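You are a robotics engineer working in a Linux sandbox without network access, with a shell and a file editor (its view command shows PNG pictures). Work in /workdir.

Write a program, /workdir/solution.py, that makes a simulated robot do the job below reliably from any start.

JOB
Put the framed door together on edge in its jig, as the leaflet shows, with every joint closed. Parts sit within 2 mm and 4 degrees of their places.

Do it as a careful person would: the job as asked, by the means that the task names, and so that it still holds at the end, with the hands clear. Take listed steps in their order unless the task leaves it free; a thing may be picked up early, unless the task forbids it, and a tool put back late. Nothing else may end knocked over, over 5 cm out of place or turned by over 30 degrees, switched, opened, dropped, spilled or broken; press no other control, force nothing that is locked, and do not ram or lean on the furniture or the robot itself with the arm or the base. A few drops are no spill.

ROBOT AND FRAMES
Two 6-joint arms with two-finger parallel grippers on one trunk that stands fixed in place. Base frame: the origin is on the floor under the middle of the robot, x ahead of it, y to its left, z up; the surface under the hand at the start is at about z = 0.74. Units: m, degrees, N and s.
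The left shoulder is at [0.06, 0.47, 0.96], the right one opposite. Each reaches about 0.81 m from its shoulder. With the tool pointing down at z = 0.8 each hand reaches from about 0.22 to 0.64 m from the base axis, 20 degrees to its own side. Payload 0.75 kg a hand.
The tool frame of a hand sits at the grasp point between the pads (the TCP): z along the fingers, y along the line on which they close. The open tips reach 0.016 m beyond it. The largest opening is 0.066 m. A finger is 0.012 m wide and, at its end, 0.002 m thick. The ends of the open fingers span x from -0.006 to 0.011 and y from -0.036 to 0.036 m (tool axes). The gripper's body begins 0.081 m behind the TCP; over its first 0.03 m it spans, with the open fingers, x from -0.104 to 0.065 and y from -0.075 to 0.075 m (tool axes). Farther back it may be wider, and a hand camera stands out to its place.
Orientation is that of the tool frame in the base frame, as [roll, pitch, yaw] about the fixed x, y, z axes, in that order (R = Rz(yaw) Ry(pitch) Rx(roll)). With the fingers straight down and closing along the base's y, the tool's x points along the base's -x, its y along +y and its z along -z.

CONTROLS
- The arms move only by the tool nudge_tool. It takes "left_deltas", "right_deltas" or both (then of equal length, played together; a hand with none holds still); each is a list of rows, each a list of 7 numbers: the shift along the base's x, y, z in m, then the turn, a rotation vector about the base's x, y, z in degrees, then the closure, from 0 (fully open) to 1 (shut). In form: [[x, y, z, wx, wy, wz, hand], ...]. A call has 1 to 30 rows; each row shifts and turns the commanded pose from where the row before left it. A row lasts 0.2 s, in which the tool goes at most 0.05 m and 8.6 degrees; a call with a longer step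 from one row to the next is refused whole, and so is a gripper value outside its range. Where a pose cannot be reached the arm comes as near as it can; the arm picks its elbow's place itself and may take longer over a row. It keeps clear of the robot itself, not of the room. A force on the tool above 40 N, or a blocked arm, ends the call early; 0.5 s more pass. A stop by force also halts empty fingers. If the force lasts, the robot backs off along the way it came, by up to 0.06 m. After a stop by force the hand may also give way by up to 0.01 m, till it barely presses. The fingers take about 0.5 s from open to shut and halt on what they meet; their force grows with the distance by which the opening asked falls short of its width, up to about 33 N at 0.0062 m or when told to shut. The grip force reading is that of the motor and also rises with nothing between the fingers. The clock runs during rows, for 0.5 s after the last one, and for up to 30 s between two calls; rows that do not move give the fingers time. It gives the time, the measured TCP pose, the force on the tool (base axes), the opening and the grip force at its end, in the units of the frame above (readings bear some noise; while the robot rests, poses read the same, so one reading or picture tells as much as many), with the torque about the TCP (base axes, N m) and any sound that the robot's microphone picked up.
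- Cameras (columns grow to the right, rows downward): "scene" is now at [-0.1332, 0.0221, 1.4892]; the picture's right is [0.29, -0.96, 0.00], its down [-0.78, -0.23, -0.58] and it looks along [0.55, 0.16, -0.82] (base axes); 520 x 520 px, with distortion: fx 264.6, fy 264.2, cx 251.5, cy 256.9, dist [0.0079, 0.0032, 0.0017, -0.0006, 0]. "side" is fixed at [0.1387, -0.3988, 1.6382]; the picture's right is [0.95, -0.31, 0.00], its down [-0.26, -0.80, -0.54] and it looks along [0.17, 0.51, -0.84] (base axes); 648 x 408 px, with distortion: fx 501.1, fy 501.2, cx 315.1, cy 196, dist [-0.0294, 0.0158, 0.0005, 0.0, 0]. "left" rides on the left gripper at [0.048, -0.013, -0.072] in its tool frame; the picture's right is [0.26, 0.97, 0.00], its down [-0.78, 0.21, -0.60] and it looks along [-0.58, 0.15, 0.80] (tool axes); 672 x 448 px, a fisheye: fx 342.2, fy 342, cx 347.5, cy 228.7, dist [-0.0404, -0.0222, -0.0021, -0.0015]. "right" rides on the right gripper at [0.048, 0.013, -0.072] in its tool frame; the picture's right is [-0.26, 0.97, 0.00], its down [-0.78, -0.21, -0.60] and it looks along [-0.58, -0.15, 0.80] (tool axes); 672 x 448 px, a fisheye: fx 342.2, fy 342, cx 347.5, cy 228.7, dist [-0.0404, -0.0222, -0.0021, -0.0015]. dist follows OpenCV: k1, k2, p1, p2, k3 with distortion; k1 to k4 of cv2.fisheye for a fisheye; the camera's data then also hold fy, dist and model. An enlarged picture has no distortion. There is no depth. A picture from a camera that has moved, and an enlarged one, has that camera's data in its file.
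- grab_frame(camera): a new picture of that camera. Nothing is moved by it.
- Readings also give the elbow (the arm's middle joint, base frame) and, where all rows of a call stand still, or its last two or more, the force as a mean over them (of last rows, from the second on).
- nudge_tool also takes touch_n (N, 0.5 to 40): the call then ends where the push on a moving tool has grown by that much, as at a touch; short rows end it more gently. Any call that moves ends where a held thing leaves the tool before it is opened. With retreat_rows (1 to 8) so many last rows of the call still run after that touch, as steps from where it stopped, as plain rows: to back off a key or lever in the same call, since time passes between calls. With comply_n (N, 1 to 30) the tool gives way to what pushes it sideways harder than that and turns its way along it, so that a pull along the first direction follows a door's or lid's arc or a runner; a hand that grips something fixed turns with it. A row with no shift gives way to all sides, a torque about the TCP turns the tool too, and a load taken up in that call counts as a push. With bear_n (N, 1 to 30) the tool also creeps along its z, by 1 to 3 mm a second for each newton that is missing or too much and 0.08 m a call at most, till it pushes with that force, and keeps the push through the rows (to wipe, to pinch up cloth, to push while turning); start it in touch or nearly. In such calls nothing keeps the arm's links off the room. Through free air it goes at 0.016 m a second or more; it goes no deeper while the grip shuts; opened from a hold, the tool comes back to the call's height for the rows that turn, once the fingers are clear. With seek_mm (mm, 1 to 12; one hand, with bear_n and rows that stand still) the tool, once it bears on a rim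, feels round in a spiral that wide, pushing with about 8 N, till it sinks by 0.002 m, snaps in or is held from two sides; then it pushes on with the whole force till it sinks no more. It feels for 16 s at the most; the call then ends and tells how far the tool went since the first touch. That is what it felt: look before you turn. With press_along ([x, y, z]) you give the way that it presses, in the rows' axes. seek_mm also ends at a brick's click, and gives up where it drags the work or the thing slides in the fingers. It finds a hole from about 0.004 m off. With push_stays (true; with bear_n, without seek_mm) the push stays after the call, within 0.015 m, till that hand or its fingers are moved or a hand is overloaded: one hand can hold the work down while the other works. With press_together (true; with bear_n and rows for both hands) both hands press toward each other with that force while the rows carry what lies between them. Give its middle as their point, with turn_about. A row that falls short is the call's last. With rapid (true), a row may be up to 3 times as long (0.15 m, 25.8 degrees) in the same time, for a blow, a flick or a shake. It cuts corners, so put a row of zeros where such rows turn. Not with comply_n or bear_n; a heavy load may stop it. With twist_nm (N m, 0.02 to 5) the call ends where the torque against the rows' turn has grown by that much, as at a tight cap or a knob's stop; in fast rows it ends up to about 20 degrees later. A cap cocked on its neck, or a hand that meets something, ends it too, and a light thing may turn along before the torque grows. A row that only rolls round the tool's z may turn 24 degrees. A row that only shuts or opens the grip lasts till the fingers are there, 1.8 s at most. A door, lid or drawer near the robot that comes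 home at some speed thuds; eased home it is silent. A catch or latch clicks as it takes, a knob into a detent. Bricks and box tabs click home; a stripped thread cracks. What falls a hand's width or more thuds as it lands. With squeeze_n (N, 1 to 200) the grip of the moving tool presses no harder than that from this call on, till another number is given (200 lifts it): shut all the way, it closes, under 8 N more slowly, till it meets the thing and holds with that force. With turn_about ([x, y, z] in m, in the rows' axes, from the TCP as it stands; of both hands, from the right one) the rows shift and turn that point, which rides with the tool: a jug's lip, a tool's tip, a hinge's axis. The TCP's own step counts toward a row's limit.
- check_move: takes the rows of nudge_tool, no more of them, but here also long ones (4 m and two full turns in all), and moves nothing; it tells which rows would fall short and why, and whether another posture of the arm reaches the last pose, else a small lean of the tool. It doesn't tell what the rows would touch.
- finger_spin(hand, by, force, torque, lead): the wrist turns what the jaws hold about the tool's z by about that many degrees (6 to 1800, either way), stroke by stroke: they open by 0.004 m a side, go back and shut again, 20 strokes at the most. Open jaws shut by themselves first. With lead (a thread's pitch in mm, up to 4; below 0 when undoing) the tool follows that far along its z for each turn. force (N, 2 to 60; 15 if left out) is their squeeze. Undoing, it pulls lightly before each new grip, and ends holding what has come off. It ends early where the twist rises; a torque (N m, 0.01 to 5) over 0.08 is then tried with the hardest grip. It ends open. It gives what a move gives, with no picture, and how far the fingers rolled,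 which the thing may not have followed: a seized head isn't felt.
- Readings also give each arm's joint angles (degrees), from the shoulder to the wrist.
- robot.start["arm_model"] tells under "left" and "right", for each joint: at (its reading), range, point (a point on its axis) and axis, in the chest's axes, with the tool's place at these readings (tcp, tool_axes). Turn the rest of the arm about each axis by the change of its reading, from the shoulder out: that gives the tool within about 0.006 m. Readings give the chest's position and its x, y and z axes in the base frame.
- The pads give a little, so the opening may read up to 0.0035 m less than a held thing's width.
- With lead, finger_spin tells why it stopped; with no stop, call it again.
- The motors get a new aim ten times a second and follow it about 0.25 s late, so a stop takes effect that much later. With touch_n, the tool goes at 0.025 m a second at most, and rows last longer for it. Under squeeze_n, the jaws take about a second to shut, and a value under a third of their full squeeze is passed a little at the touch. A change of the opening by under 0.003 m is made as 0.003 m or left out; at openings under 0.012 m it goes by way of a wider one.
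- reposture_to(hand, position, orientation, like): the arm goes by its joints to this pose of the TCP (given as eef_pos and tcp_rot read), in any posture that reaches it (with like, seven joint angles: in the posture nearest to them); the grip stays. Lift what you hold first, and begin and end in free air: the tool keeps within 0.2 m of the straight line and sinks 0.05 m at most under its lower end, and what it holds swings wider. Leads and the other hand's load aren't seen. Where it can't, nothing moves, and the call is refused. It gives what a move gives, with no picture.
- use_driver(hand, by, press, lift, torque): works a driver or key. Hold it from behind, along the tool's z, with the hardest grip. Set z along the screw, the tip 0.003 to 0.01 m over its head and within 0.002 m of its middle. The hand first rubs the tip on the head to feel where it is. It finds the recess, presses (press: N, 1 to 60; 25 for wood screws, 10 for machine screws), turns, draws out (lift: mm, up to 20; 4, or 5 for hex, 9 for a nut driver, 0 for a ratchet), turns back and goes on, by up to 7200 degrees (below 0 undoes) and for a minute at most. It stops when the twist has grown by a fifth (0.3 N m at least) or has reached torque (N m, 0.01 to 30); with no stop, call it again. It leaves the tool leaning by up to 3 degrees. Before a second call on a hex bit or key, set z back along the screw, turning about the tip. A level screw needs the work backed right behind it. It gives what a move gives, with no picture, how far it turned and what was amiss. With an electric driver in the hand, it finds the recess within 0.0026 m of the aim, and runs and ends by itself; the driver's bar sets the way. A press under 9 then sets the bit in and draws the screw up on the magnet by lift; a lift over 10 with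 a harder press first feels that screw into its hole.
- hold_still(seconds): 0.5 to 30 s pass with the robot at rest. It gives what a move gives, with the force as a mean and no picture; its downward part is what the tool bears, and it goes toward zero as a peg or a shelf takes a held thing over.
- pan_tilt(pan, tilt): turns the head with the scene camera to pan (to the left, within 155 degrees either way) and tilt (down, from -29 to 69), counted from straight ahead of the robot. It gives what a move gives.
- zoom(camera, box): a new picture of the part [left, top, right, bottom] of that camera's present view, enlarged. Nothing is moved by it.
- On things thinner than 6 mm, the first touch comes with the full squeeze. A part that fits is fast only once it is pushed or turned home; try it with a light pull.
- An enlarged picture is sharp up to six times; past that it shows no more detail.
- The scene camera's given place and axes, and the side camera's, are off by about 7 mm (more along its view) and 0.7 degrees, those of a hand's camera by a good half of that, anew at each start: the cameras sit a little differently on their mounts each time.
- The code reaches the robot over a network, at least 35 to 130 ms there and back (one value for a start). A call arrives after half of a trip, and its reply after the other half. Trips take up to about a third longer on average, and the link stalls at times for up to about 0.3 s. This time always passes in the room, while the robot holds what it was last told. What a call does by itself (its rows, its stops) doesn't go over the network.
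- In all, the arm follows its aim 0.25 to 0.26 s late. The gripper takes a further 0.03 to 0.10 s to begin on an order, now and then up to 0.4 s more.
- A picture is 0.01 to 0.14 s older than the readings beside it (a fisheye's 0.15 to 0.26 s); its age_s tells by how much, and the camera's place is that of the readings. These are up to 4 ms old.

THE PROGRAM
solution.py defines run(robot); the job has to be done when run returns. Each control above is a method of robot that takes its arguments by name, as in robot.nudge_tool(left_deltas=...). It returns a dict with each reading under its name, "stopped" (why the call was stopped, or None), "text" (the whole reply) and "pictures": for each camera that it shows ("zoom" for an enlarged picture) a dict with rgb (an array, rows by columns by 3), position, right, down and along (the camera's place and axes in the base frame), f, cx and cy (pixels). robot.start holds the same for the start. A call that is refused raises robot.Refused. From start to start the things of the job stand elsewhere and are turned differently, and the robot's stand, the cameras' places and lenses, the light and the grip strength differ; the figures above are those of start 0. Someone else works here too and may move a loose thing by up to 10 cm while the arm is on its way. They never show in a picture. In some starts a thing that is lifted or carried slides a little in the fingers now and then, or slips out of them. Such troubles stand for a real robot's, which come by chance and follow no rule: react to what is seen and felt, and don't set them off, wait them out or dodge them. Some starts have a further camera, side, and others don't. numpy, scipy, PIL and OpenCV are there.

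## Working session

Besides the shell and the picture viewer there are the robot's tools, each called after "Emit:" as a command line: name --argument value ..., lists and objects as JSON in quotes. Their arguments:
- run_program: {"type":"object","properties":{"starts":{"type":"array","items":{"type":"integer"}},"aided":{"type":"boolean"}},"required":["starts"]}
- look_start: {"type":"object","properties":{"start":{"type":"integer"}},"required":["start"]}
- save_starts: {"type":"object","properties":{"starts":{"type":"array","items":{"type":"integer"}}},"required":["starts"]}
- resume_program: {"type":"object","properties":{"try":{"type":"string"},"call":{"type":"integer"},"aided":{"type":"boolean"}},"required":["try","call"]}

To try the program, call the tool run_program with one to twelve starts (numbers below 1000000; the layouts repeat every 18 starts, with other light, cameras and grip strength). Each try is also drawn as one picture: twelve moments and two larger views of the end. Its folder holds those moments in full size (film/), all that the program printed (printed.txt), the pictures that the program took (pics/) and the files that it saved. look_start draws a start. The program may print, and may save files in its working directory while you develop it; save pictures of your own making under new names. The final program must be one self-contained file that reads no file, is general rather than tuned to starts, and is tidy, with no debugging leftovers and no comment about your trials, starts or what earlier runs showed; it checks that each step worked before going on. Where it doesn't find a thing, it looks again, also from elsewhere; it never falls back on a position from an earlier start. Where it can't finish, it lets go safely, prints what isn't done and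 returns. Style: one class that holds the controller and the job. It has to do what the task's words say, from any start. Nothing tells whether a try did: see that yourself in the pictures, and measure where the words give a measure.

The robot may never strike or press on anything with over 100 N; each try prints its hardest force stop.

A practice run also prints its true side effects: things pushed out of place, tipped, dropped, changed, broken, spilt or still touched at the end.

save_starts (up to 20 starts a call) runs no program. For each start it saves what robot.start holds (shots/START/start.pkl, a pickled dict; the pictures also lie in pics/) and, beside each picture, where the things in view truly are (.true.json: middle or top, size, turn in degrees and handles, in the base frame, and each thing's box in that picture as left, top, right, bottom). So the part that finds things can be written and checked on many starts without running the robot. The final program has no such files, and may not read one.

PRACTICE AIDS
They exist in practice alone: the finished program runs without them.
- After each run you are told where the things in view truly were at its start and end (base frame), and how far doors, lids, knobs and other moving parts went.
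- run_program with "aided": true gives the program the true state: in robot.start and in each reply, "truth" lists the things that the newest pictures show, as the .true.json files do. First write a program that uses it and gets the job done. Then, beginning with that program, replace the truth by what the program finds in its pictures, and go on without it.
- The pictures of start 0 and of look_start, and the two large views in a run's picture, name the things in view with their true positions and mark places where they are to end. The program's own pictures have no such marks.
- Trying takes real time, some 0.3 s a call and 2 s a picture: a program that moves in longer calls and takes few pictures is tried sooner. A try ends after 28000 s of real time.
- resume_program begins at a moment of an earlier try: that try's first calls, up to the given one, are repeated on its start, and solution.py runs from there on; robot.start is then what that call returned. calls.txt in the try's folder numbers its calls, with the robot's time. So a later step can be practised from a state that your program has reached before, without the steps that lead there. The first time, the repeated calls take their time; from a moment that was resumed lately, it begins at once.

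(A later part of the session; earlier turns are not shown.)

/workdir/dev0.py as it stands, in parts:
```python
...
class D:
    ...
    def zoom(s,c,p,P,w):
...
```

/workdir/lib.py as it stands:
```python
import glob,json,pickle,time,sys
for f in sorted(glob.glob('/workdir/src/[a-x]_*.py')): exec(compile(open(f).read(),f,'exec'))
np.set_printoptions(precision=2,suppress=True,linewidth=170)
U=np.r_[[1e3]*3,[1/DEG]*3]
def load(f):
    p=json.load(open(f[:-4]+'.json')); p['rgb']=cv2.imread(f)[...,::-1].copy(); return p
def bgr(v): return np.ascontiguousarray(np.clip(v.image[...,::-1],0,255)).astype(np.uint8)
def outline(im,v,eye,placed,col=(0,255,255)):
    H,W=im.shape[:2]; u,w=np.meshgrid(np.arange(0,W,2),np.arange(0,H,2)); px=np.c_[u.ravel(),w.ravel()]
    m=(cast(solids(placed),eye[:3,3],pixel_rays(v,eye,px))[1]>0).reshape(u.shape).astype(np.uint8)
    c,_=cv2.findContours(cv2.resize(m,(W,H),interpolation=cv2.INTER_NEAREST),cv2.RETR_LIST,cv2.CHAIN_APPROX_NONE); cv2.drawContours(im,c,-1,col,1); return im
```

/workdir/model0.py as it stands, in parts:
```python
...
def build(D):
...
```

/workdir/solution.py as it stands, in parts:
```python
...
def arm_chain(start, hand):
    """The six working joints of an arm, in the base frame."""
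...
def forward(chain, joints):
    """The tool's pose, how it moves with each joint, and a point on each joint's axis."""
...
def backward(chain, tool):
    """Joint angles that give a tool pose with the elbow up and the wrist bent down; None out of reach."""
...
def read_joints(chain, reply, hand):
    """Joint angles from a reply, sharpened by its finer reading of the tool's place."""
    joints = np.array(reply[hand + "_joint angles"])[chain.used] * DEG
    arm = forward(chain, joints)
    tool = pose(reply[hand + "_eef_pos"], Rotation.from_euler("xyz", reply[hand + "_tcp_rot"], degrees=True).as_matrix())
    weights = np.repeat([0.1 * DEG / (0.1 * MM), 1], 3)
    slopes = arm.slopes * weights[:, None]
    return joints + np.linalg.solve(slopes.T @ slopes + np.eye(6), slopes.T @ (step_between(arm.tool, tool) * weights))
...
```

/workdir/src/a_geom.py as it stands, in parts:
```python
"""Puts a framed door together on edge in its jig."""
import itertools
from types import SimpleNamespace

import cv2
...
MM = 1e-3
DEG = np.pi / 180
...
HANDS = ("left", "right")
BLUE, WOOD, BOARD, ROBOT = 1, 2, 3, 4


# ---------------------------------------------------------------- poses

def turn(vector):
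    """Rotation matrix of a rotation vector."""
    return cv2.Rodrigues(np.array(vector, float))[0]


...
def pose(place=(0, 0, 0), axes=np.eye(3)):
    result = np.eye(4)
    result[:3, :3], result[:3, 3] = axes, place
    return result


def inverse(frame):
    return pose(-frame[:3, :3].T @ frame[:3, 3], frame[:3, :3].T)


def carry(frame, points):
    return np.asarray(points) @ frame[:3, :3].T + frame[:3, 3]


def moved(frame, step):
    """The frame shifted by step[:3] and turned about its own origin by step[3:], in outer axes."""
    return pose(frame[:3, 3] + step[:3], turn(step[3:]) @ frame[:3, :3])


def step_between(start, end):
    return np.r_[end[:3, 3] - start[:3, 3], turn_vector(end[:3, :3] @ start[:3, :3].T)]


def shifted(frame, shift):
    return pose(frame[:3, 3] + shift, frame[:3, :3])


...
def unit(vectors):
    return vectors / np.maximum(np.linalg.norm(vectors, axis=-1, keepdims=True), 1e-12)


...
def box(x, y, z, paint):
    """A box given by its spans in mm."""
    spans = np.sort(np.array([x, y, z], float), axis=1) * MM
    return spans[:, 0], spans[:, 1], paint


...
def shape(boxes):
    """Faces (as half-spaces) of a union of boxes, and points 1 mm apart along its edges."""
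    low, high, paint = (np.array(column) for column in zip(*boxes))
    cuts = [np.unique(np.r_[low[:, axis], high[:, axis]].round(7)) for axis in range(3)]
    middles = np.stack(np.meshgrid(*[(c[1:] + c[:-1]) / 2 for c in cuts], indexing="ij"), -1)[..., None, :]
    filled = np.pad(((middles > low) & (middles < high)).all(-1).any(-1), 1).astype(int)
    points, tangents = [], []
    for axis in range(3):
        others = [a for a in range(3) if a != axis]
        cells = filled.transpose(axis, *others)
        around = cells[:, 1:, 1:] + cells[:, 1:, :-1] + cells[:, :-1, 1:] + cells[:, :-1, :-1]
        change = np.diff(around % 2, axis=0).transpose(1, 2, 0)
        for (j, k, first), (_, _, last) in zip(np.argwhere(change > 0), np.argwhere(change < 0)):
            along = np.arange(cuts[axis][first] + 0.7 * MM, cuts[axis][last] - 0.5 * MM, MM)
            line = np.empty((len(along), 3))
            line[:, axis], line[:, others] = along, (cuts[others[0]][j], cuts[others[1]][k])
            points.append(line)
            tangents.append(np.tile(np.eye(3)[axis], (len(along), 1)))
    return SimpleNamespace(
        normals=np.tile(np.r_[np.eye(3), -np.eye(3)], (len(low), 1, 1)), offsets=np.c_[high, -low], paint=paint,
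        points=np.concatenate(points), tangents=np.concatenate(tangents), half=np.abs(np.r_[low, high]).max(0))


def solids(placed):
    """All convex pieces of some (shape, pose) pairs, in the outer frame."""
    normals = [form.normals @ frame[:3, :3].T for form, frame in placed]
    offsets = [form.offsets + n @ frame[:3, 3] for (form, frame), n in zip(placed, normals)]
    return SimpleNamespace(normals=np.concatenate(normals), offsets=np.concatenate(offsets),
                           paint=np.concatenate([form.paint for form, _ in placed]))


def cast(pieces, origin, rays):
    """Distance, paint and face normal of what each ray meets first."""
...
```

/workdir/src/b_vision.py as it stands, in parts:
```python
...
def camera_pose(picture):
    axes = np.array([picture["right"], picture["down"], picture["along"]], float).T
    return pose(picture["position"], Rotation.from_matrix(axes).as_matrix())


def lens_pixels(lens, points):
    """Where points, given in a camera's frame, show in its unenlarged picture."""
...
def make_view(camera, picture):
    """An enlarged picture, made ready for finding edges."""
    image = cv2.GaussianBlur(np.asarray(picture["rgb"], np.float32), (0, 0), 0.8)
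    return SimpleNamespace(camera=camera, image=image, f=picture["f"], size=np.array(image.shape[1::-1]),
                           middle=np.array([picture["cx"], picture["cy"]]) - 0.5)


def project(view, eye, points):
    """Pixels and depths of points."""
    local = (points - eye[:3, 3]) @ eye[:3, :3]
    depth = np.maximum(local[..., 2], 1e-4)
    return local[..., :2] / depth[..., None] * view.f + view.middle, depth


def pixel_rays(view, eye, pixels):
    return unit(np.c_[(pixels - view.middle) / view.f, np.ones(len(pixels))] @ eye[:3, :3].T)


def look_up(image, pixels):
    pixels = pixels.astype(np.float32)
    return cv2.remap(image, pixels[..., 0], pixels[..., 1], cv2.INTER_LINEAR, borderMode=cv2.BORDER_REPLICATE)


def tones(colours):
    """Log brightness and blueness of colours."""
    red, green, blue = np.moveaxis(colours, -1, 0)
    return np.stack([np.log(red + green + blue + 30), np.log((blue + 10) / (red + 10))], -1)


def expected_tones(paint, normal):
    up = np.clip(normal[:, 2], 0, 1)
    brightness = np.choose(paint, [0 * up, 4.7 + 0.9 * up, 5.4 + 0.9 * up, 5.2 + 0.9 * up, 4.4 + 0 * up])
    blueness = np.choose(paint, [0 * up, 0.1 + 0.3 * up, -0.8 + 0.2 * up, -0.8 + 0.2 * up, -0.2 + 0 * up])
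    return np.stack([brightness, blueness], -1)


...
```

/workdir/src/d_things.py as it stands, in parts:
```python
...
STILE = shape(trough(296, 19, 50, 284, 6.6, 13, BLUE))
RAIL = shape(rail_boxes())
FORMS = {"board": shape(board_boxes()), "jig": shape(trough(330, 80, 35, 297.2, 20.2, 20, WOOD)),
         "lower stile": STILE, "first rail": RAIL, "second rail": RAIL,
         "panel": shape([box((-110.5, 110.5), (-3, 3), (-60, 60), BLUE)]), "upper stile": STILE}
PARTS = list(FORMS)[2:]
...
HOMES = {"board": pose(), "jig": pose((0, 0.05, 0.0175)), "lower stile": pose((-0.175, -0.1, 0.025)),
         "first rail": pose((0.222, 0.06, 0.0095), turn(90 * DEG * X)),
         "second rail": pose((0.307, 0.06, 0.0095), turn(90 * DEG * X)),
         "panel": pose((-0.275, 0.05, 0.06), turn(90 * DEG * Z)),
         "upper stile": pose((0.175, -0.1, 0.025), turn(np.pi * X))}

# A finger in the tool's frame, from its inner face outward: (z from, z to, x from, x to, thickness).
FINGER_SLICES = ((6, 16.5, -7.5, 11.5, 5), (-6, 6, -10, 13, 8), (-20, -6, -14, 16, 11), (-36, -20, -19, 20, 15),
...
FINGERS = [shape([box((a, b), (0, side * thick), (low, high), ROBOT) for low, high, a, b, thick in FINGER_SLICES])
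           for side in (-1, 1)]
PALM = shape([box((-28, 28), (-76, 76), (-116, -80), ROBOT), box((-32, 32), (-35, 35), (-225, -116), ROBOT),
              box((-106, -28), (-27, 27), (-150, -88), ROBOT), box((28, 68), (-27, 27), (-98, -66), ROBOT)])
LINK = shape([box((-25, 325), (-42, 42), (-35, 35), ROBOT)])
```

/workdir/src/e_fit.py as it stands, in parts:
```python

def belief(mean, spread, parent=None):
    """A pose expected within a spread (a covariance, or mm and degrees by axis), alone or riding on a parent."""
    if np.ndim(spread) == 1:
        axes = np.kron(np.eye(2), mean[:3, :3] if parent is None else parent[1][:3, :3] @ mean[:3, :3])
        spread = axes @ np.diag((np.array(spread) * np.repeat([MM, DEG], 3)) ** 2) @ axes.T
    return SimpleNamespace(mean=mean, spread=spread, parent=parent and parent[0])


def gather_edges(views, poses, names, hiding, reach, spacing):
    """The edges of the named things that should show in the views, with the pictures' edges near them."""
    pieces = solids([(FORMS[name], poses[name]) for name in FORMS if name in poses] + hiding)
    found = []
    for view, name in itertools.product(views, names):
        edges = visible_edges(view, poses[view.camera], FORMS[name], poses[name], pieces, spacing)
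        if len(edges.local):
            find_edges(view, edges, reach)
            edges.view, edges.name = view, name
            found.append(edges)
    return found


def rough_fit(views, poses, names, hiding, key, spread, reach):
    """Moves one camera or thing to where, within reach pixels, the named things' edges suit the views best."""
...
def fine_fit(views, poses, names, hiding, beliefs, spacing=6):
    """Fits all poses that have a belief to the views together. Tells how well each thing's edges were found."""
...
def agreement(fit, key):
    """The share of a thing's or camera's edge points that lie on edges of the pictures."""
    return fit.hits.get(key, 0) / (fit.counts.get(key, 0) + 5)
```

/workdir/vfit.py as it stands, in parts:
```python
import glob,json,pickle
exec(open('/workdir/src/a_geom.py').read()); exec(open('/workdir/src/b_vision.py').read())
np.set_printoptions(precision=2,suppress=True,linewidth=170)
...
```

View /workdir/v/a.png

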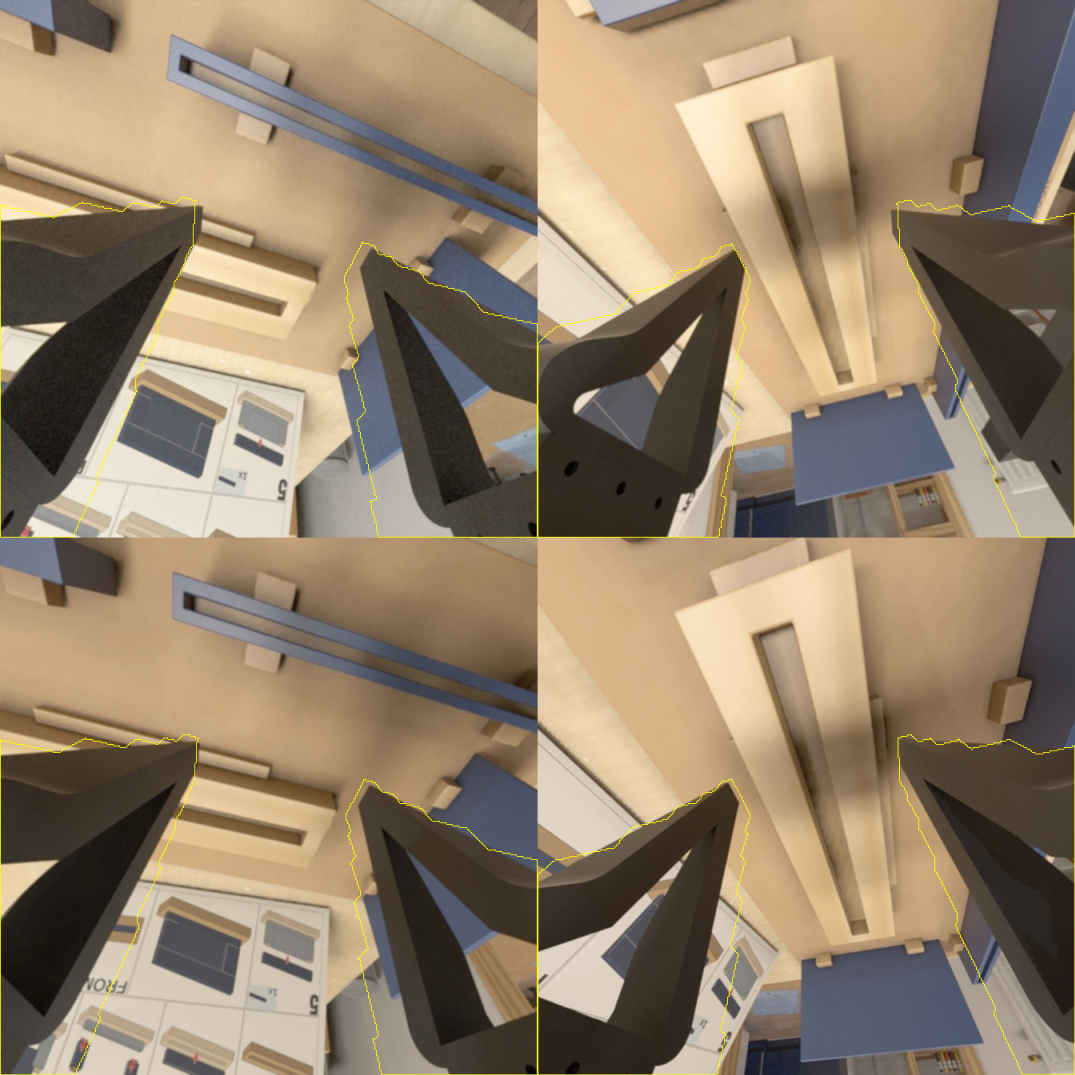

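```bash
cd /workdir && cat > src/f_search.py <<'EOF'


# ---------------------------------------------------------------- searching a whole picture

def sample(view, eye, field, points, axes, places):
    """A picture's values at a body's points, for one turn of the body and many places."""
    return look_up(field, project(view, eye, places[:, None] + points @ axes.T)[0])


def all_pixels(view, stride):
    return np.stack(np.meshgrid(*[np.arange(0, size, stride) for size in view.size]), -1).astype(float)


def search_board(view, eye):
    """Likely poses of the board, best first: where blue parts and bare wood show as they should."""
    guess = pose(WORK_MIDDLE, turn(-90 * DEG * Z))
    rays = pixel_rays(view, eye, all_pixels(view, 3).reshape(-1, 2))
    distance, paint, _ = cast(solids([(FORMS[name], guess @ HOMES[name]) for name in FORMS]), eye[:3, 3], rays)
    random = np.random.default_rng(0)
    picked = np.concatenate([random.choice(np.flatnonzero(paint == kind), 70) for kind in (BLUE, WOOD, BOARD)])
    points = carry(inverse(guess), eye[:3, 3] + rays[picked] * distance[picked, None])
    wanted = expected_tones(paint[picked], np.tile(Z, (len(picked), 1)))
    wanted = unit((wanted - wanted.mean(0)).T)
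    field = cv2.GaussianBlur(tones(view.image), (0, 0), 2)
    offsets = np.arange(-0.24, 0.24, 0.008)
    places = WORK_MIDDLE + np.array([(x, 1.3 * y, 0) for x in offsets for y in offsets])
    found = []
    for yaw in range(-135, -44, 3):
        seen = sample(view, eye, field, points, turn(yaw * DEG * Z), places).transpose(0, 2, 1)
        score = (unit(seen - seen.mean(2, keepdims=True)) * wanted).sum((1, 2))
        found.append((score.max(), pose(places[score.argmax()], turn(yaw * DEG * Z))))
    return [frame for _, frame in sorted(found, key=lambda entry: -entry[0])[:3]]


def stray_blue(view, eye, poses, hiding):
    """How much each pixel looks like a part (1) or like wood (-1); 0 where something known may hide one."""
    pixels = all_pixels(view, 2)
    pieces = solids([(FORMS[name], poses[name]) for name in FORMS if name in poses] + hiding)
    paint = cast(pieces, eye[:3, 3], pixel_rays(view, eye, pixels.reshape(-1, 2)))[1].reshape(pixels.shape[:2])
    paint = cv2.resize(paint.astype(np.uint8), view.size, interpolation=cv2.INTER_NEAREST)
    blueness = tones(view.image)[..., 1]
    wood = np.median(blueness[paint == BOARD]) if np.any(paint == BOARD) else -0.6
    field = np.clip((blueness - wood - 0.38) / 0.15, -1, 1)
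    known = cv2.dilate(np.isin(paint, (BLUE, ROBOT)).astype(np.uint8), np.ones((5, 5)))
    return np.where(known, 0, field * np.where((paint == 0) & (field > 0), 0.6, 1)).astype(np.float32)


def search_part(view, eye, field, name, board):
    """Likely resting poses of a part, best first: where it covers the most stray blue."""
    form, random = FORMS[name], np.random.default_rng(0)
    half = form.half * ((1, 1, 0.8) if form is RAIL else 1)
    points = np.clip(random.normal(size=(90, 3)), -1, 1) * (half - 1.5 * MM)
    pixels = np.argwhere(field > 0.3)[:, ::-1]
    rays = pixel_rays(view, eye, pixels)
    rays = rays[rays[:, 2] < -0.1]
    found = []
    for axes in (np.eye(3), turn(90 * DEG * X), turn(90 * DEG * Y)):
        height = board[2, 3] + np.abs(axes[2]) @ form.half
        seeds = eye[:3, 3] + rays * ((height - eye[2, 3]) / rays[:, 2:])
        seeds = seeds[(np.abs(carry(inverse(board), seeds)[:, :2]) < (0.47, 0.27)).all(1)]
        if height - board[2, 3] > 0.1 or not len(seeds):
            continue
        seeds = seeds[random.permutation(len(seeds))[:700]]
        best = []
        for yaw in range(0, 180, 3):
            turned = turn(yaw * DEG * Z) @ axes
            score = sample(view, eye, field, points, turned, seeds).mean(1)
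            best.append((score.max(), yaw, pose(seeds[score.argmax()], turned)))
        for _ in range(2):
            score, yaw, frame = max(best, key=lambda entry: entry[0])
            best = [entry for entry in best if abs((entry[1] - yaw + 90) % 180 - 90) > 7]
            found.append((score, frame))
    return [frame for score, frame in sorted(found, key=lambda entry: -entry[0]) if score > 0.1]


def flips(name):
    """The half turns after which a part fills the same room, but has its groove elsewhere."""
    if FORMS[name] is STILE:
        return [np.eye(4), pose(axes=turn(np.pi * X))]
    return [np.eye(4), pose(axes=turn(np.pi * Z))] if FORMS[name] is RAIL else [np.eye(4)]


def twins(name):
    """The half turns after which a part is just as it was."""
    axes = (Z,) if FORMS[name] is STILE else (X,) if FORMS[name] is RAIL else (X, Y, Z)
    return [np.eye(4)] + [pose(axes=turn(np.pi * axis)) for axis in axes]
EOF
python3 - <<'EOF'
s=open('/workdir/src/a_geom.py').read()
s=s.replace("BLUE, WOOD, BOARD, ROBOT = 1, 2, 3, 4\n","BLUE, WOOD, BOARD, ROBOT = 1, 2, 3, 4\nDOWN = np.diag([-1.0, 1.0, -1.0])\nWORK_MIDDLE = np.array([0.45, 0.0, 0.758])\n")
open('/workdir/src/a_geom.py','w').write(s)
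EOF
cat > src/m_class.py <<'EOF'


# ---------------------------------------------------------------- the controller and the job

class Trouble(Exception):
    """A step didn't work; the job looks again and takes it up anew."""


class DoorBuilder:
    """Fits models of the things to the pictures, learns the arms' errors from them and builds the door."""

    def __init__(self, robot):
        self.robot, self.reply = robot, robot.start
        self.lenses = robot.start["pictures"]
        self.poses, self.mounted, self.set_in = {}, {}, set()
        self.random = np.random.default_rng(0)
        self.arms = {hand: self.new_arm(hand) for hand in HANDS}

    def new_arm(self, hand):
        """An arm with its errors still to be learnt: of six joint readings, its base and its camera's mount."""
        chain = arm_chain(self.reply, hand)
        joints = read_joints(chain, self.reply, hand)
        doubt = np.r_[np.array([2, 2, 2, 4, 3, 4]) * DEG, [7 * MM] * 3, np.array([1, 1, 2.5]) * MM, [0.4 * DEG] * 3]
        return SimpleNamespace(
            chain=chain, joints=joints, aim=joints, sag=np.array([0, 0.9, 0.5, 0, 0, 0]) * DEG, width=0.066, closure=0.0,
            mount=inverse(forward(chain, joints).tool) @ camera_pose(self.lenses[hand]), side=np.sign(chain.points[1, 1]),
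            errors=np.zeros(15), doubt=np.diag(doubt ** 2), load=None, grip=None)

    # ------------------------------------------------------------ where the arms truly are

    def posture(self, hand, joints=None):
        arm = self.arms[hand]
        result = forward(arm.chain, (arm.joints if joints is None else joints) + arm.errors[:6])
        result.tool, result.points = shifted(result.tool, arm.errors[6:9]), result.points + arm.errors[6:9]
        return result

    def tool(self, hand):
        return self.posture(hand).tool

    def mount(self, hand):
        return moved(self.arms[hand].mount, self.arms[hand].errors[9:])

    def joints_for(self, hand, tool):
        """The readings at which the tool truly has a pose, or None where it can't well have it."""
        arm = self.arms[hand]
        joints = backward(arm.chain, shifted(tool, -arm.errors[6:9]))
        if joints is None:
            return None
        joints = joints - arm.errors[:6]
        return joints if self.within_limits(hand, joints) else None

    def within_limits(self, hand, joints):
        low, high = self.arms[hand].chain.limits
        return np.all((joints > low + 3 * DEG) & (joints < high - 3 * DEG)) and joints[2] > 19 * DEG < joints[4] + 7 * DEG

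    def bodies(self, hand, joints=None, width=None):
        """The arm's fingers, palm and links as (shape, pose) pairs."""
        arm, half = self.posture(hand, joints), (self.arms[hand].width if width is None else width) / 2
        placed = [(finger, arm.tool @ pose(side * half * Y)) for finger, side in zip(FINGERS, (-1, 1))]
        placed.append((PALM, arm.tool))
        for start, end in ((2, 4), (1, 2)):
            along = unit(arm.points[end] - arm.points[start])
            placed.append((LINK, pose(arm.points[start], np.c_[along, arm.axes[1], np.cross(along, arm.axes[1])])))
        return placed

    def camera_model(self, hand):
        """The pose that the hand's camera should have, how it moves with the arm's errors, and its spread."""
        arm = self.posture(hand)
        eye = arm.tool @ self.mount(hand)
        slopes = np.c_[np.c_[np.cross(arm.axes, eye[:3, 3] - arm.points), arm.axes].T, np.eye(6, 3),
                       np.kron(np.eye(2), arm.tool[:3, :3])]
        noise = np.diag(np.repeat([1.0 * MM, 0.2 * DEG], 3) ** 2)
        return eye, slopes, slopes @ self.arms[hand].doubt @ slopes.T + noise

    def learn_arm(self, hand, spread):
        """Takes the fitted pose of the hand's camera into the arm's errors (a Kalman step)."""
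        arm = self.arms[hand]
        before = arm.errors
        for _ in range(3):
            eye, slopes, expected = self.camera_model(hand)
            gain = arm.doubt @ slopes.T @ np.linalg.inv(expected + spread)
            arm.errors = before + gain @ (step_between(eye, self.poses[hand]) + slopes @ (arm.errors - before))
        drift = np.r_[[0.04 * DEG] * 6, [0.3 * MM] * 3, np.zeros(6)]
        arm.doubt = arm.doubt - gain @ slopes @ arm.doubt + np.diag(drift ** 2)

    # ------------------------------------------------------------ moving

    def take_reply(self, reply):
        self.reply = reply
        for hand, arm in self.arms.items():
            arm.joints, arm.width = read_joints(arm.chain, reply, hand), reply[hand + "_width"]
            if arm.load:
                self.poses[arm.load] = self.tool(hand) @ arm.grip

    def play(self, hand, path, rest=2, **options):
        """Leads the arm through joint angles, one row each, allowing for its sag."""
        arm = self.arms[hand]
        aims = [joints - arm.sag for joints in path]
        aims += (aims[-1:] or [arm.aim]) * rest
        for first in range(0, len(aims), 30):
            frames = [forward(arm.chain, aim).tool for aim in [arm.aim] + aims[first:first + 30]]
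            steps = [step_between(start, end) / np.repeat([1, DEG], 3) for start, end in zip(frames, frames[1:])]
            rows = [[*step.tolist(), arm.closure] for step in steps]
            self.take_reply(self.robot.nudge_tool(**{hand + "_deltas": rows}, **options))
            arm.aim = aims[first + len(rows) - 1]
            if self.reply["stopped"]:
                arm.aim = arm.joints - arm.sag
                raise Trouble(f"the {hand} arm stopped: {self.reply['stopped']}")

    def spaced(self, hand, corners, pace):
        """Joint angles from the present aim through the corners, at most pace (m) a row, easing in and out."""
        arm = self.arms[hand]
        corners = np.array([arm.aim + arm.sag, *corners])
        fine = np.concatenate([np.linspace(a, b, 4, endpoint=False) for a, b in zip(corners, corners[1:])] + [corners[-1:]])
        frames = [forward(arm.chain, joints).tool for joints in fine]
        steps = np.array([step_between(start, end) for start, end in zip(frames, frames[1:])])
        sizes = [np.linalg.norm(steps[:, :3], axis=1), 0.3 * np.linalg.norm(steps[:, 3:], axis=1),
                 0.2 * np.abs(np.diff(fine, axis=0)).max(1)]
        way = np.r_[0, np.cumsum(np.max(sizes, axis=0) + 1e-9)]
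        count = int(way[-1] / pace) + 1
        rates = np.minimum(np.minimum(np.arange(count + 2) + 1, count + 2 - np.arange(count + 2)), 3) if count > 3 else np.ones(count)
        marks = np.cumsum(rates) / np.sum(rates) * way[-1]
        return list(np.array([np.interp(marks, way, column) for column in fine.T]).T)

    def glide(self, hand, *tools, pace=0.012, **options):
        """Moves the tool in straight lines through poses near by."""
        arm = self.arms[hand]
        start, corners = self.posture(hand, arm.aim + arm.sag).tool, []
        for tool in tools:
            step = step_between(start, tool)
            count = int(max(np.linalg.norm(step[:3]) / 0.015, np.linalg.norm(step[3:]) / (5 * DEG))) + 1
            corners += [self.joints_for(hand, moved(start, step * (index + 1) / count)) for index in range(count)]
            start = tool
        if any(joints is None for joints in corners):
            raise Trouble(f"the {hand} hand can't reach along its way")
        self.play(hand, self.spaced(hand, corners, pace), **options)

    def settle(self, hand, tool, tolerance=1.5 * MM):
        """Trims the allowance for sag, in free air, till the tool rests at a pose."""
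        arm = self.arms[hand]
        for _ in range(4):
            miss = step_between(self.tool(hand), tool)
            if np.linalg.norm(miss[:3]) < tolerance and np.linalg.norm(miss[3:]) < DEG:
                return
            arm.sag = arm.sag + 0.7 * (arm.joints - arm.aim - arm.sag)
            self.glide(hand, tool)

    def obstacles(self, hand, skip=()):
        """All that the hand may run into: the things, the table, the leaflet's side of it and the other arm."""
        things = [(FORMS[name], self.poses[name]) for name in FORMS if name in self.poses and name not in skip]
        other = HANDS[hand == "left"]
        return solids(things + [(SURROUNDINGS, self.poses["board"])] + (self.bodies(other) if other not in skip else []))

    def room(self, hand, joints, pieces, width=None):
        """The least distance of the arm and its load from the obstacles."""
        arm = self.arms[hand]
        placed = self.bodies(hand, joints, width)[:4]
        if arm.load:
            placed.append((FORMS[arm.load], self.posture(hand, joints).tool @ arm.grip))
        return clearance(placed, pieces)

    def travel(self, hand, tool, margin=0.02):
        """Takes the tool to a pose by a way that keeps clear of everything."""
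        arm, goal = self.arms[hand], self.joints_for(hand, tool)
        if goal is None:
            raise Trouble(f"the {hand} hand can't reach where it should go")
        pieces, start = self.obstacles(hand, [arm.load]), arm.aim + arm.sag
        needed = [min(margin, self.room(hand, end, pieces) - 2 * MM) for end in (start, goal)]

        def free(first, last):
            count = int(np.abs(last - first).max() / (3 * DEG)) + 3
            for joints in self.random.permutation(np.linspace(first, last, count)):
                gone = [0.1 * np.abs(joints - end).max() for end in (start, goal)]
                if self.room(hand, joints, pieces) < min(margin, needed[0] + gone[0], needed[1] + gone[1]):
                    return False
            return True

        for attempt in range(300):
            lift = np.array([0, -1, 0, 0, 0, 0]) * min(attempt, 40) * DEG
            vias = [start + (goal - start) * share + lift * self.random.uniform(0.3, 1)
                    + self.random.normal(size=6) * min(attempt / 4, 20) * DEG
                    for share in (self.random.uniform(0, 0.4), self.random.uniform(0.6, 1))]
            corners = [start, *vias, goal]
            if all(self.within_limits(hand, via) for via in vias) and all(map(free, corners, corners[1:])):
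                self.play(hand, self.spaced(hand, corners[1:], 0.022 if arm.load else 0.032))
                return
        raise Trouble(f"no free way for the {hand} arm")

    def parking(self, hand):
        return pose((0.3, 0.5 * self.arms[hand].side, 1.06), DOWN)

    def reposture(self, hand):
        """Parks an empty arm by its joints, after which its aim is known exactly."""
        arm, tool = self.arms[hand], self.parking(hand)
        aim = backward(arm.chain, tool)
        like = np.zeros(7)
        like[arm.chain.used] = aim / DEG
        angles = Rotation.from_matrix(tool[:3, :3]).as_euler("xyz", degrees=True)
        self.take_reply(self.robot.reposture_to(hand=hand, position=tool[:3, 3].tolist(), orientation=angles.tolist(),
                                                like=like.tolist()))
        arm.aim = aim

    def set_fingers(self, hand, width, **options):
        self.arms[hand].closure = float(np.clip(1 - width / 0.066, 0, 1))
        self.play(hand, [], rest=4, **options)

    # ------------------------------------------------------------ looking

    def snap(self, camera, focus=None, radius=0.1):
        """An enlarged picture of a ball of space, or the widest one that the camera gives."""
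        lens = self.lenses[camera]
        size = np.array(lens["rgb"].shape[1::-1])
        middle, half = np.array([lens["cx"], lens["cy"]]), size.min() / 2
        if focus is not None:
            local = carry(inverse(self.poses[camera]), [focus])
            middle = lens_pixels(lens, local)[0]
            half = np.clip(lens["f"] * radius / np.linalg.norm(local), size.max() / 14, half)
        corner = np.clip(middle - half, 0, size - 2 * half).astype(int)
        reply = self.robot.zoom(camera=camera, box=[*corner.tolist(), *(corner + int(2 * half)).tolist()])
        return make_view(camera, reply["pictures"]["zoom"])

    def hiding(self):
        return [body for hand in HANDS for body in self.bodies(hand)]

    def known(self):
        return [name for name in FORMS if name in self.poses]

    def expectation(self, name):
        """Where a thing should be, and how freely it may have moved."""
        for hand, arm in self.arms.items():
            if arm.load == name:
                tool = self.tool(hand)
                axes = np.kron(np.eye(2), tool[:3, :3])
                lever = np.eye(6)
                lever[:3, 3:] = np.cross(self.poses[name][:3, 3] - tool[:3, 3], np.eye(3)).T * -1
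                spread = lever @ axes @ np.diag(np.array([2 * MM, 0.4 * MM, 2 * MM, 0.5 * DEG, 2.5 * DEG, 0.5 * DEG]))
                return Belief(inverse(self.mount(hand)) @ arm.grip, spread @ spread.T, hand)
        loose = (2, 2, 1, 1.5, 1.5, 1) if name in self.set_in else (1.5, 1.5, 0.3, 0.3, 0.3, 0.7)
        return Belief(self.poses[name], within(*((0.5, 0.5, 0.1, 0.05, 0.05, 0.2) if name == "jig" else loose)), None)

    def find_camera(self, views, camera, mean, spread):
        """Finds a camera's pose from the things that stand still, with more tries the less it is known."""
        still = [name for name in self.known() if all(arm.load != name for arm in self.arms.values())]
        own, hiding = [view for view in views if view.camera == camera], self.hiding()
        step = np.minimum(np.sqrt(np.diag(spread)), np.repeat([7 * MM, 1.5 * DEG], 3))
        vague = np.sqrt(np.diag(spread))[3:].max() > 1.5 * DEG
        best, most = mean, -1
        for attempt in range(16 if vague else 3):
            start = moved(mean, self.random.multivariate_normal(np.zeros(6), spread) * min(attempt, 1))
            poses = {**self.poses, camera: start}
            rough_fit(own, poses, still, hiding, camera, np.diag(step ** 2) if vague else 2 * spread, 36 if vague else 24)
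            fit = fine_fit(own, poses, still, hiding, {camera: Belief(mean, 4 * spread, None)}, 10)
            if agreement(fit, camera) > most:
                best, most = poses[camera], agreement(fit, camera)
            if most > 0.7:
                break
        self.poses[camera] = best
        return most

    def fit_all(self, views, beliefs):
        """Fits cameras and things to the views, and learns from the hands' cameras."""
        for _ in range(2):
            fit = fine_fit(views, self.poses, self.known(), self.hiding(), beliefs)
        for hand in HANDS:
            if hand in fit.counts and agreement(fit, hand) > 0.5:
                self.learn_arm(hand, fit.spread[hand])
        return fit

    def look(self, focus, radius, hands=(), closely=()):
        """Looks at a spot with the fixed cameras and those of some hands, and brings all poses up to date."""
        beliefs = {camera: Belief(mean, within(0.2, 0.2, 0.2, 0.02, 0.02, 0.02), None) for camera, mean in self.mounted.items()}
        beliefs.update({name: self.expectation(name) for name in self.known() if name != "board"})
        for hand in HANDS:
            self.poses[hand], _, spread = self.camera_model(hand)
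            beliefs[hand] = Belief(self.poses[hand], spread, None)
        views = [self.snap(camera, focus, radius) for camera in self.mounted] + [self.snap(hand) for hand in hands]
        views += [self.snap(hand, focus, radius) for hand in closely]
        for hand in {*hands, *closely}:
            self.find_camera(views, hand, beliefs[hand].mean, beliefs[hand].spread)
        for name in self.known()[2:]:
            prior = beliefs[name]
            if prior.parent:
                self.poses[name] = self.poses[prior.parent] @ prior.mean
            if prior.parent or name in self.set_in:
                rough_fit(views, self.poses, [name], self.hiding(), name, prior.spread + within(1, 1, 1, 0.2, 0.2, 0.2), 24)
        fit = self.fit_all(views, beliefs)
        for hand, arm in self.arms.items():
            if arm.load and agreement(fit, arm.load) > 0.45:
                arm.grip = self.mount(hand) @ inverse(self.poses[hand]) @ self.poses[arm.load]
        return fit

    def try_pose(self, views, name, frame, spread):
        """Fits one thing to the views from a guess. Gives how well its edges agree, and the pose."""
        poses, hiding = {**self.poses, name: frame}, self.hiding()
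        rough_fit(views, poses, [name], hiding, name, spread, 24)
        for _ in range(2):
            fit = fine_fit(views, poses, [name], hiding, {name: Belief(frame, spread, None)})
        return agreement(fit, name), poses[name]

    def board_views(self):
        board = self.poses["board"]
        return [self.snap(camera, carry(board, (along, 0, 0.02)), 0.2) for camera in self.mounted for along in (-0.24, 0, 0.24)]

    def find_board(self):
        """Finds the board, and from it the true poses of the fixed cameras."""
        for pan, tilt in ((0, 50), (20, 45), (-20, 45)):
            self.take_reply(self.robot.pan_tilt(pan=pan, tilt=tilt))
            pictures = {camera: self.robot.grab_frame(camera=camera)["pictures"][camera]
                        for camera in self.lenses if camera not in HANDS}
            self.mounted = {camera: camera_pose(picture) for camera, picture in pictures.items()}
            self.poses = dict(self.mounted)
            wide = self.snap("scene", WORK_MIDDLE, 0.62)
            for board in search_board(wide, self.poses["scene"]):
                self.poses.update({name: board @ HOMES[name] for name in FORMS}, **self.mounted)
                views = self.board_views()
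                if self.find_camera(views, "scene", self.mounted["scene"], within(9, 9, 7, 0.7, 0.7, 1.4)) > 0.45:
                    for camera in pictures:
                        spread = within(8, 8, 8, 1, 1, 1.6) if camera != "scene" else within(2, 2, 2, 0.3, 0.3, 0.3)
                        if self.find_camera(views, camera, self.poses[camera], spread) < 0.45:
                            del self.mounted[camera]
                        else:
                            self.mounted[camera] = self.poses[camera]
                    return [view for view in views if view.camera in self.mounted]
        raise Trouble("the board with the jig isn't to be seen")

    def find_parts(self, views):
        """Checks that the loose parts are where they were thought to be, and searches for those that aren't."""
        loose = [name for name in PARTS if name not in self.set_in and all(arm.load != name for arm in self.arms.values())]
        lost = []
        for name in loose:
            share, frame = self.try_pose(views, name, self.poses[name], within(2, 2, 0.3, 0.3, 0.3, 1)) if name in self.poses else (0, None)
            self.poses[name] = frame
            if share < 0.55:
                lost.append(name)
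                del self.poses[name]
        wide = self.snap("scene", self.poses["board"][:3, 3], 0.55) if lost else None
        for name in sorted(lost, key=lambda name: -np.prod(np.sort(FORMS[name].half)[1:])):
            field = stray_blue(wide, self.poses["scene"], self.poses, self.hiding())
            found = [self.try_pose(views, name, frame @ flip, within(5, 5, 0.5, 0.5, 0.5, 3))
                     for frame in search_part(wide, self.poses["scene"], field, name, self.poses["board"]) for flip in flips(name)]
            share, frame = max(found, key=lambda entry: entry[0], default=(0, None))
            if share > 0.5:
                self.poses[name] = frame

    def learn_hand(self, hand):
        """Shows the board to the hand's camera from several postures."""
        side, jig = self.arms[hand].side, self.poses["jig"][:3, 3]
        shoulder = self.arms[hand].chain.points[1]
        middle = shoulder + unit((jig - shoulder) * (1, 1, 0)) * 0.42
        for height, yaw, lean in ((1.04, -20, 5), (1.0, -90, 20), (0.98, 30, 30), (0.97, -70, 0)):
            axes = turn(lean * DEG * unit(np.cross(jig - shoulder, Z))) @ turn(side * yaw * DEG * Z) @ DOWN
            self.travel(hand, pose((*middle[:2], height), axes))
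            self.poses[hand], _, spread = self.camera_model(hand)
            views = [self.snap(hand)]
            if self.find_camera(views, hand, self.poses[hand], spread) > 0.5:
                self.fit_all(views, {hand: Belief(self.poses[hand], 4 * spread, None)})
        self.travel(hand, self.parking(hand))

    def get_ready(self):
        for hand in HANDS:
            self.reposture(hand)
        self.find_parts(self.find_board())
        for hand in HANDS:
            self.learn_hand(hand)
EOF
python3 - <<'EOF'
s=open('/workdir/src/e_fit.py').read()
i=s.index('def belief'); j=s.index('def gather_edges')
s=s[:i]+'''# A pose expected within a spread (a covariance in the base's axes), alone or riding on a parent's pose.
Belief = namedtuple("Belief", "mean spread parent")


def within(*sizes):
    """The covariance of shifts (mm) along x, y, z and turns (degrees) about them."""
    return np.diag((np.array(sizes) * np.repeat([MM, DEG], 3)) ** 2)


'''+s[j:]
open('/workdir/src/e_fit.py','w').write(s)
s=open('/workdir/src/a_geom.py').read()
s=s.replace("import itertools\n","import itertools\nfrom collections import namedtuple\n")
s+='''

def clearance(placed, pieces):
    """About the least distance from the edges of some placed shapes to the pieces; below 0 where they overlap."""
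    points = np.concatenate([carry(frame, form.outline) for form, frame in placed]).astype(np.float32)
    normals, offsets = pieces.normals.astype(np.float32), pieces.offsets.astype(np.float32)
    middle = points.mean(0)
    near = (normals @ middle - offsets).max(1) < np.linalg.norm(points - middle, axis=1).max() + 0.05
    return (normals[near].transpose(1, 0, 2) @ points.T - offsets[near].T[:, :, None]).max(0).min(initial=0.05)
'''
s=s.replace("points, tangents = [], []","points, tangents, outline = [], [], []")
s=s.replace("            points.append(line)\n","            points.append(line)\n            outline.append(line[np.linspace(0, len(line) - 1, len(line) // 12 + 2).astype(int)] if len(line) > 5 else line[:0])\n")
s=s.replace("tangents=np.concatenate(tangents), half=","tangents=np.concatenate(tangents), outline=np.concatenate(outline),\n        half=")
open('/workdir/src/a_geom.py','w').write(s)
s=open('/workdir/src/d_things.py').read()
s=s.replace("# A finger in","# The table, and the room behind the board where the leaflet stands.\nSURROUNDINGS = shape([box((-700, 700), (-350, 500), (-60, -18), BOARD), box((-400, 400), (235, 500), (-18, 260), BOARD)])\n\n# A finger in")
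open('/workdir/src/d_things.py','w').write(s)
EOF
cat > src/z_dev.py <<'EOF'


# ================================================================ DEV
import pickle, time, traceback
np.set_printoptions(precision=2, suppress=True, linewidth=200)
U = np.r_[[1e3] * 3, [1 / DEG] * 3]
LOG = open("log.txt", "w")


def log(*a):
    print(*a, file=LOG, flush=True)


def draw_fit(poses, fit, path):
    ims = []
    for v in {id(e.view): e.view for e in fit.edges}.values():
        im = (255 * (np.clip(v.image[..., ::-1], 0, 255) / 255) ** 0.7).astype(np.uint8).copy()
        for e in fit.edges:
            if e.view is v:
                for p, m, w in zip(project(v, poses[v.camera], carry(poses[e.name], e.local))[0], e.miss, e.weight):
                    cv2.circle(im, (int(round(p[0])), int(round(p[1]))), 1, (0, 255, 0) if abs(m) < 1.2 and w > 0.03 else (0, 0, 255), -1)
        ims.append(cv2.resize(im, (int(560 * im.shape[1] / im.shape[0]), 560), interpolation=cv2.INTER_AREA))
    if ims:
        cv2.imwrite(path, np.hstack(ims), [cv2.IMWRITE_JPEG_QUALITY, 88])


class Dev(DoorBuilder):
    n = 0

    def fit_all(self, views, beliefs):
        before = {h: self.camera_model(h)[0] for h in HANDS}
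        fit = super().fit_all(views, beliefs)
        self.n += 1
        draw_fit(self.poses, fit, f"f{self.n:03d}.jpg")
        log(f"  f{self.n:03d} t={self.reply['time']}", " ".join(f"{k[:7]}={agreement(fit, k):.2f}/{fit.counts[k]}" for k in fit.counts if k not in ("board", "jig")),
            *[f"{h[0]}cam{step_between(before[h], self.poses[h]) * U}" for h in HANDS if h in fit.counts])
        return fit

    def find_camera(self, views, camera, mean, spread):
        r = super().find_camera(views, camera, mean, spread)
        if camera not in HANDS or r < 0.6:
            log("  find_camera", camera, round(r, 2), step_between(mean, self.poses[camera]) * U)
        return r

    def find_parts(self, views):
        super().find_parts(views)
        log("parts", *[f"{k}:{(self.poses[k][:3, 3] * 1e3).round()}yaw{np.arctan2(self.poses[k][1, 0], self.poses[k][0, 0]) / DEG:.0f}z{self.poses[k][2, 2]:.0f}" if k in self.poses else k + ":LOST" for k in FORMS])


def run(robot):
    job = Dev(robot)
    try:
        exec(DEV_MAIN)
    except Exception:
        log(traceback.format_exc())
        print(traceback.format_exc()[-600:])
    log("cpu", time.process_time())
EOF
cat > build.sh <<'EOF'
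#!/bin/bash
# build.sh [main.py] : dev build; build.sh final : final build
cd /workdir
if [ "$1" = final ]; then cat src/[a-y]_*.py > solution.py; else
cat src/[a-x]_*.py src/z_dev.py > solution.py
{ echo "DEV_MAIN = r'''"; cat "${1:-main0.py}"; echo "'''"; } >> solution.py; fi
python3 -m py_compile solution.py
EOF
chmod +x build.sh
cat > main1.py <<'EOF'
job.get_ready()
for h in HANDS: log(h, job.arms[h].errors / np.r_[[DEG]*6,[MM]*6,[DEG]*3])
EOF
./build.sh main1.py
```

```text
(no output)
```

Emit:
run_program --starts '[0,3]' --aided true

```text
start 0: the program ran to its end; ended at 64 s after 53 calls; force stops 0; side effects: none; picture: runs/012_start0/film.png
truly, at the start (base frame, m): door stile middle [0.244, 0.301, 0.783], turned -83.0 degrees; door rail middle [0.47, -0.122, 0.767], turned -90.0 degrees; door stile middle [0.31, -0.075, 0.783], turned -90.0 degrees; door rail middle [0.47, -0.207, 0.767], turned -90.0 degrees; door panel middle [0.46, 0.375, 0.818], turned 0.0 degrees; door jig middle [0.46, 0.1, 0.775], turned -90.0 degrees; framed door board middle [0.41, 0.1, 0.757], turned -90.0 degrees
truly, at the end (base frame, m): door stile middle [0.244, 0.301, 0.783], turned -83.0 degrees; door rail middle [0.47, -0.122, 0.767], turned -90.0 degrees; door stile middle [0.31, -0.075, 0.783], turned -90.0 degrees; door rail middle [0.47, -0.207, 0.767], turned -90.0 degrees; door panel middle [0.46, 0.375, 0.818], turned 0.0 degrees

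start 3: the program ran to its end; ended at 58 s after 31 calls; force stops 0; side effects: none; picture: runs/012_start3/film.png
truly, at the start (base frame, m): door stile middle [0.481, 0.428, 0.783], turned 170.0 degrees; door rail middle [0.57, -0.122, 0.767], turned -90.0 degrees; door stile middle [0.41, -0.075, 0.783], turned -90.0 degrees; door rail middle [0.57, -0.207, 0.767], turned -90.0 degrees; door panel middle [0.56, 0.375, 0.818], turned 0.0 degrees; framed door board middle [0.51, 0.1, 0.757], turned -90.0 degrees; door jig middle [0.56, 0.1, 0.775], turned -90.0 degrees
truly, at the end (base frame, m): door stile middle [0.481, 0.428, 0.783], turned 170.0 degrees; door rail middle [0.57, -0.122, 0.767], turned -90.0 degrees; door stile middle [0.41, -0.075, 0.783], turned -90.0 degrees; door rail middle [0.57, -0.207, 0.767], turned -90.0 degrees; door panel middle [0.56, 0.375, 0.818], turned 0.0 degrees
```

```bash
cd /workdir && cat runs/012_start*/log.txt
```

```text
  find_camera scene 0.3 [ 14.5  -22.9   11.82  -0.58   0.43   1.81]
  find_camera scene 0.31 [ 10.27 -14.34  10.13   0.29   0.4   -0.67]
  find_camera scene 0.26 [  4.45 -18.58  13.47  -0.06   0.47   4.98]
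  find_camera scene 0.74 [-29.77 -58.63   8.78  -0.34  -0.13   6.03]
  find_camera scene 0.77 [-0.07 -0.84 -0.08  0.04 -0.01  0.03]
  find_camera side 0.78 [ 18.66 -21.06   3.85   0.07   0.01   6.52]
parts board:[378. 104. 758.]yaw-84z1 jig:[428. 109. 776.]yaw-84z1 lower stile:LOST first rail:[ 461. -111.  768.]yaw-84z0 second rail:[ 470. -195.  768.]yaw-84z0 panel:[399. 383. 818.]yaw6z1 upper stile:[297. -80. 783.]yaw-84z-1
  f001 t=21.1 left=0.76/940 first r=0.45/61 second =0.52/56 panel=0.79/131 upper s=0.90/74 lcam[-43.38 -12.02   2.23   1.83  -0.46  10.28]
  f002 t=26.1 left=0.88/692 first r=0.79/38 second =0.79/47 upper s=0.78/41 lcam[-1.32  9.2   1.37  1.87 -2.43  0.83]
  f003 t=31.6 left=0.92/694 first r=0.88/37 second =0.38/3 panel=0.69/11 lcam[ 0.75 -2.74 -3.1   2.3  -1.81  1.44]
  f004 t=36.9 left=0.88/695 first r=0.74/41 second =0.85/50 upper s=0.61/13 lcam[ 1.05  0.95 -2.67 -0.45  0.3   0.  ]
  f005 t=44.8 right=0.74/602 first r=0.87/49 second =0.77/30 panel=0.06/12 upper s=0.83/147 rcam[ -9.35 -14.53  -2.53   0.52  -0.21   7.74]
  f006 t=49.2 right=0.87/797 first r=0.84/117 second =0.82/29 panel=0.86/32 upper s=0.70/144 rcam[1.97 1.12 1.58 0.55 1.17 0.24]
  f007 t=54.8 right=0.87/951 first r=0.78/67 second =0.81/69 panel=0.72/13 upper s=0.81/166 rcam[-0.37  0.04  3.56  1.61  1.47  1.17]
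  f008 t=60.1 right=0.86/915 first r=0.86/102 second =0.78/109 panel=0.84/27 upper s=0.78/191 rcam[-0.01  0.17 -1.12 -0.23 -0.3  -0.08]
left [ -3.46  -1.63   1.31  -2.38   1.17   7.01 -53.7  -28.5   -1.41   2.1   -1.24   0.75  -0.21  -0.03   0.02]
right [  4.59  -0.35   0.13   0.5   -0.36  -3.2   19.13 -23.43  -1.83   0.58  -0.49   1.13  -0.01   0.22   0.05]
cpu 12.249551811
  find_camera scene 0.75 [13.74 68.77 -6.05  0.28 -0.4  -5.4 ]
  find_camera scene 0.76 [-0.03 -0.06  0.02  0.    0.    0.  ]
  find_camera side 0.58 [ 79.96 -35.54  -2.63  -0.02  -0.06  -6.03]
parts board:[538. 104. 758.]yaw-96z1 jig:[588.  99. 776.]yaw-96z1 lower stile:[544. 433. 783.]yaw164z-1 first rail:[ 575. -123.  768.]yaw-96z0 second rail:[ 566. -208.  768.]yaw-96z-0 panel:[616. 372. 818.]yaw-6z1 upper stile:[420. -60. 783.]yaw-96z-1
  f001 t=15.5 left=0.63/600 first r=0.00/42 second =0.00/48 upper s=0.84/56 lcam[45.18 23.85 -2.01 -2.49  1.19 -3.88]
  f002 t=19.5 left=0.86/588 first r=0.57/16 second =0.73/17 upper s=0.91/80 lcam[ 2.31  4.33 -3.61 -2.6   0.73 -0.69]
  f003 t=25.2 left=0.88/828 first r=0.84/27 second =0.58/7 panel=0.92/59 upper s=0.79/52 lcam[-3.91  8.35 -0.54 -4.14  1.26 -2.44]
  f004 t=30.5 left=0.84/705 lower s=0.61/13 first r=0.75/35 second =0.82/34 panel=0.73/59 upper s=0.92/100 lcam[ 0.83 -0.63  0.61  0.59 -0.93  0.11]
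  f005 t=38.4 right=0.82/280 second =0.61/18 upper s=0.89/51 rcam[ 1.4  32.03 -2.99 -0.82 -3.11 -7.08]
  f006 t=42.6 right=0.88/742 lower s=0.78/31 first r=0.80/64 second =0.87/123 panel=0.76/20 upper s=0.95/165 rcam[-2.51 11.04  2.66 -1.61 -1.37 -0.59]
  f007 t=48.2 right=0.70/963 first r=0.35/50 second =0.29/63 panel=0.07/10 upper s=0.83/195 rcam[-5.74  2.6  -6.3  -1.3  -2.28 -1.6 ]
  f008 t=53.5 right=0.92/633 lower s=0.88/36 second =0.83/88 panel=0.83/24 upper s=0.92/136 rcam[ 3.5   0.58 -0.72  0.73  0.78 -0.01]
left [ 2.46  0.37 -0.76  3.33 -1.09 -2.12 51.83 42.82 -5.47 -0.87  2.82  0.19 -0.27  0.73 -0.33]
right [ -2.95   0.91  -2.17  -3.74  -0.19   4.15 -28.24  46.63  -5.98  -0.48  -2.38  -0.03  -0.26  -0.03   0.34]
cpu 9.097609516
```

```bash
cd /workdir && ls runs/012_start3/pics | grep png | tr '\n' ' '; cat > t9.py <<'EOF'
from lib import *
ims=[]
for d,(jx,jy) in (('runs/012_start0',(.46,.1)),('runs/012_start3',(.56,.1))):
    p=load(sorted(glob.glob(d+'/pics/*zoom.png'))[0]); v=make_view('scene',p); eye=camera_pose(p); t=time.time()
    B=search_board(v,eye); print(time.time()-t,[(b[:2,3]*1e3,np.arctan2(b[1,0],b[0,0])/DEG) for b in B],v.f)
    im=bgr(v); outline(im,v,eye,[(FORMS[n],B[0]@HOMES[n]) for n in FORMS if n!='board']); T=pose((jx-.05,jy,.758),turn(-90*DEG*Z))
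    outline(im,v,eye,[(FORMS[n],T@HOMES[n]) for n in FORMS if n!='board'],(0,0,255))
    t=tones(v.image); ims.append(np.hstack([im,cv2.cvtColor(np.clip((t[...,1]+1.2)*140,0,255).astype(np.uint8),cv2.COLOR_GRAY2BGR),cv2.cvtColor(np.clip((t[...,0]-4)*90,0,255).astype(np.uint8),cv2.COLOR_GRAY2BGR)]))
cv2.imwrite('v/a.png',np.vstack(ims))
EOF
python3 t9.py
```

```text
000_left.png 000_right.png 000_scene.png 000_side.png 004_scene.png 005_side.png 006_zoom.png 007_zoom.png 008_zoom.png 009_zoom.png 010_zoom.png 011_zoom.png 012_zoom.png 013_zoom.png 016_zoom.png 019_zoom.png 022_zoom.png 025_zoom.png 029_zoom.png 031_zoom.png 034_zoom.png 037_zoom.png 2.27451229095459 [(array([386. ,  83.2]), np.float64(-81.0)), (array([386. ,  83.2]), np.float64(-84.0)), (array([378. ,  83.2]), np.float64(-78.0))] 394.3
2.228069543838501 [(array([538., 104.]), np.float64(-96.0)), (array([562. , 187.2]), np.float64(-102.0)), (array([322. ,  93.6]), np.float64(-87.0))] 393.6
```

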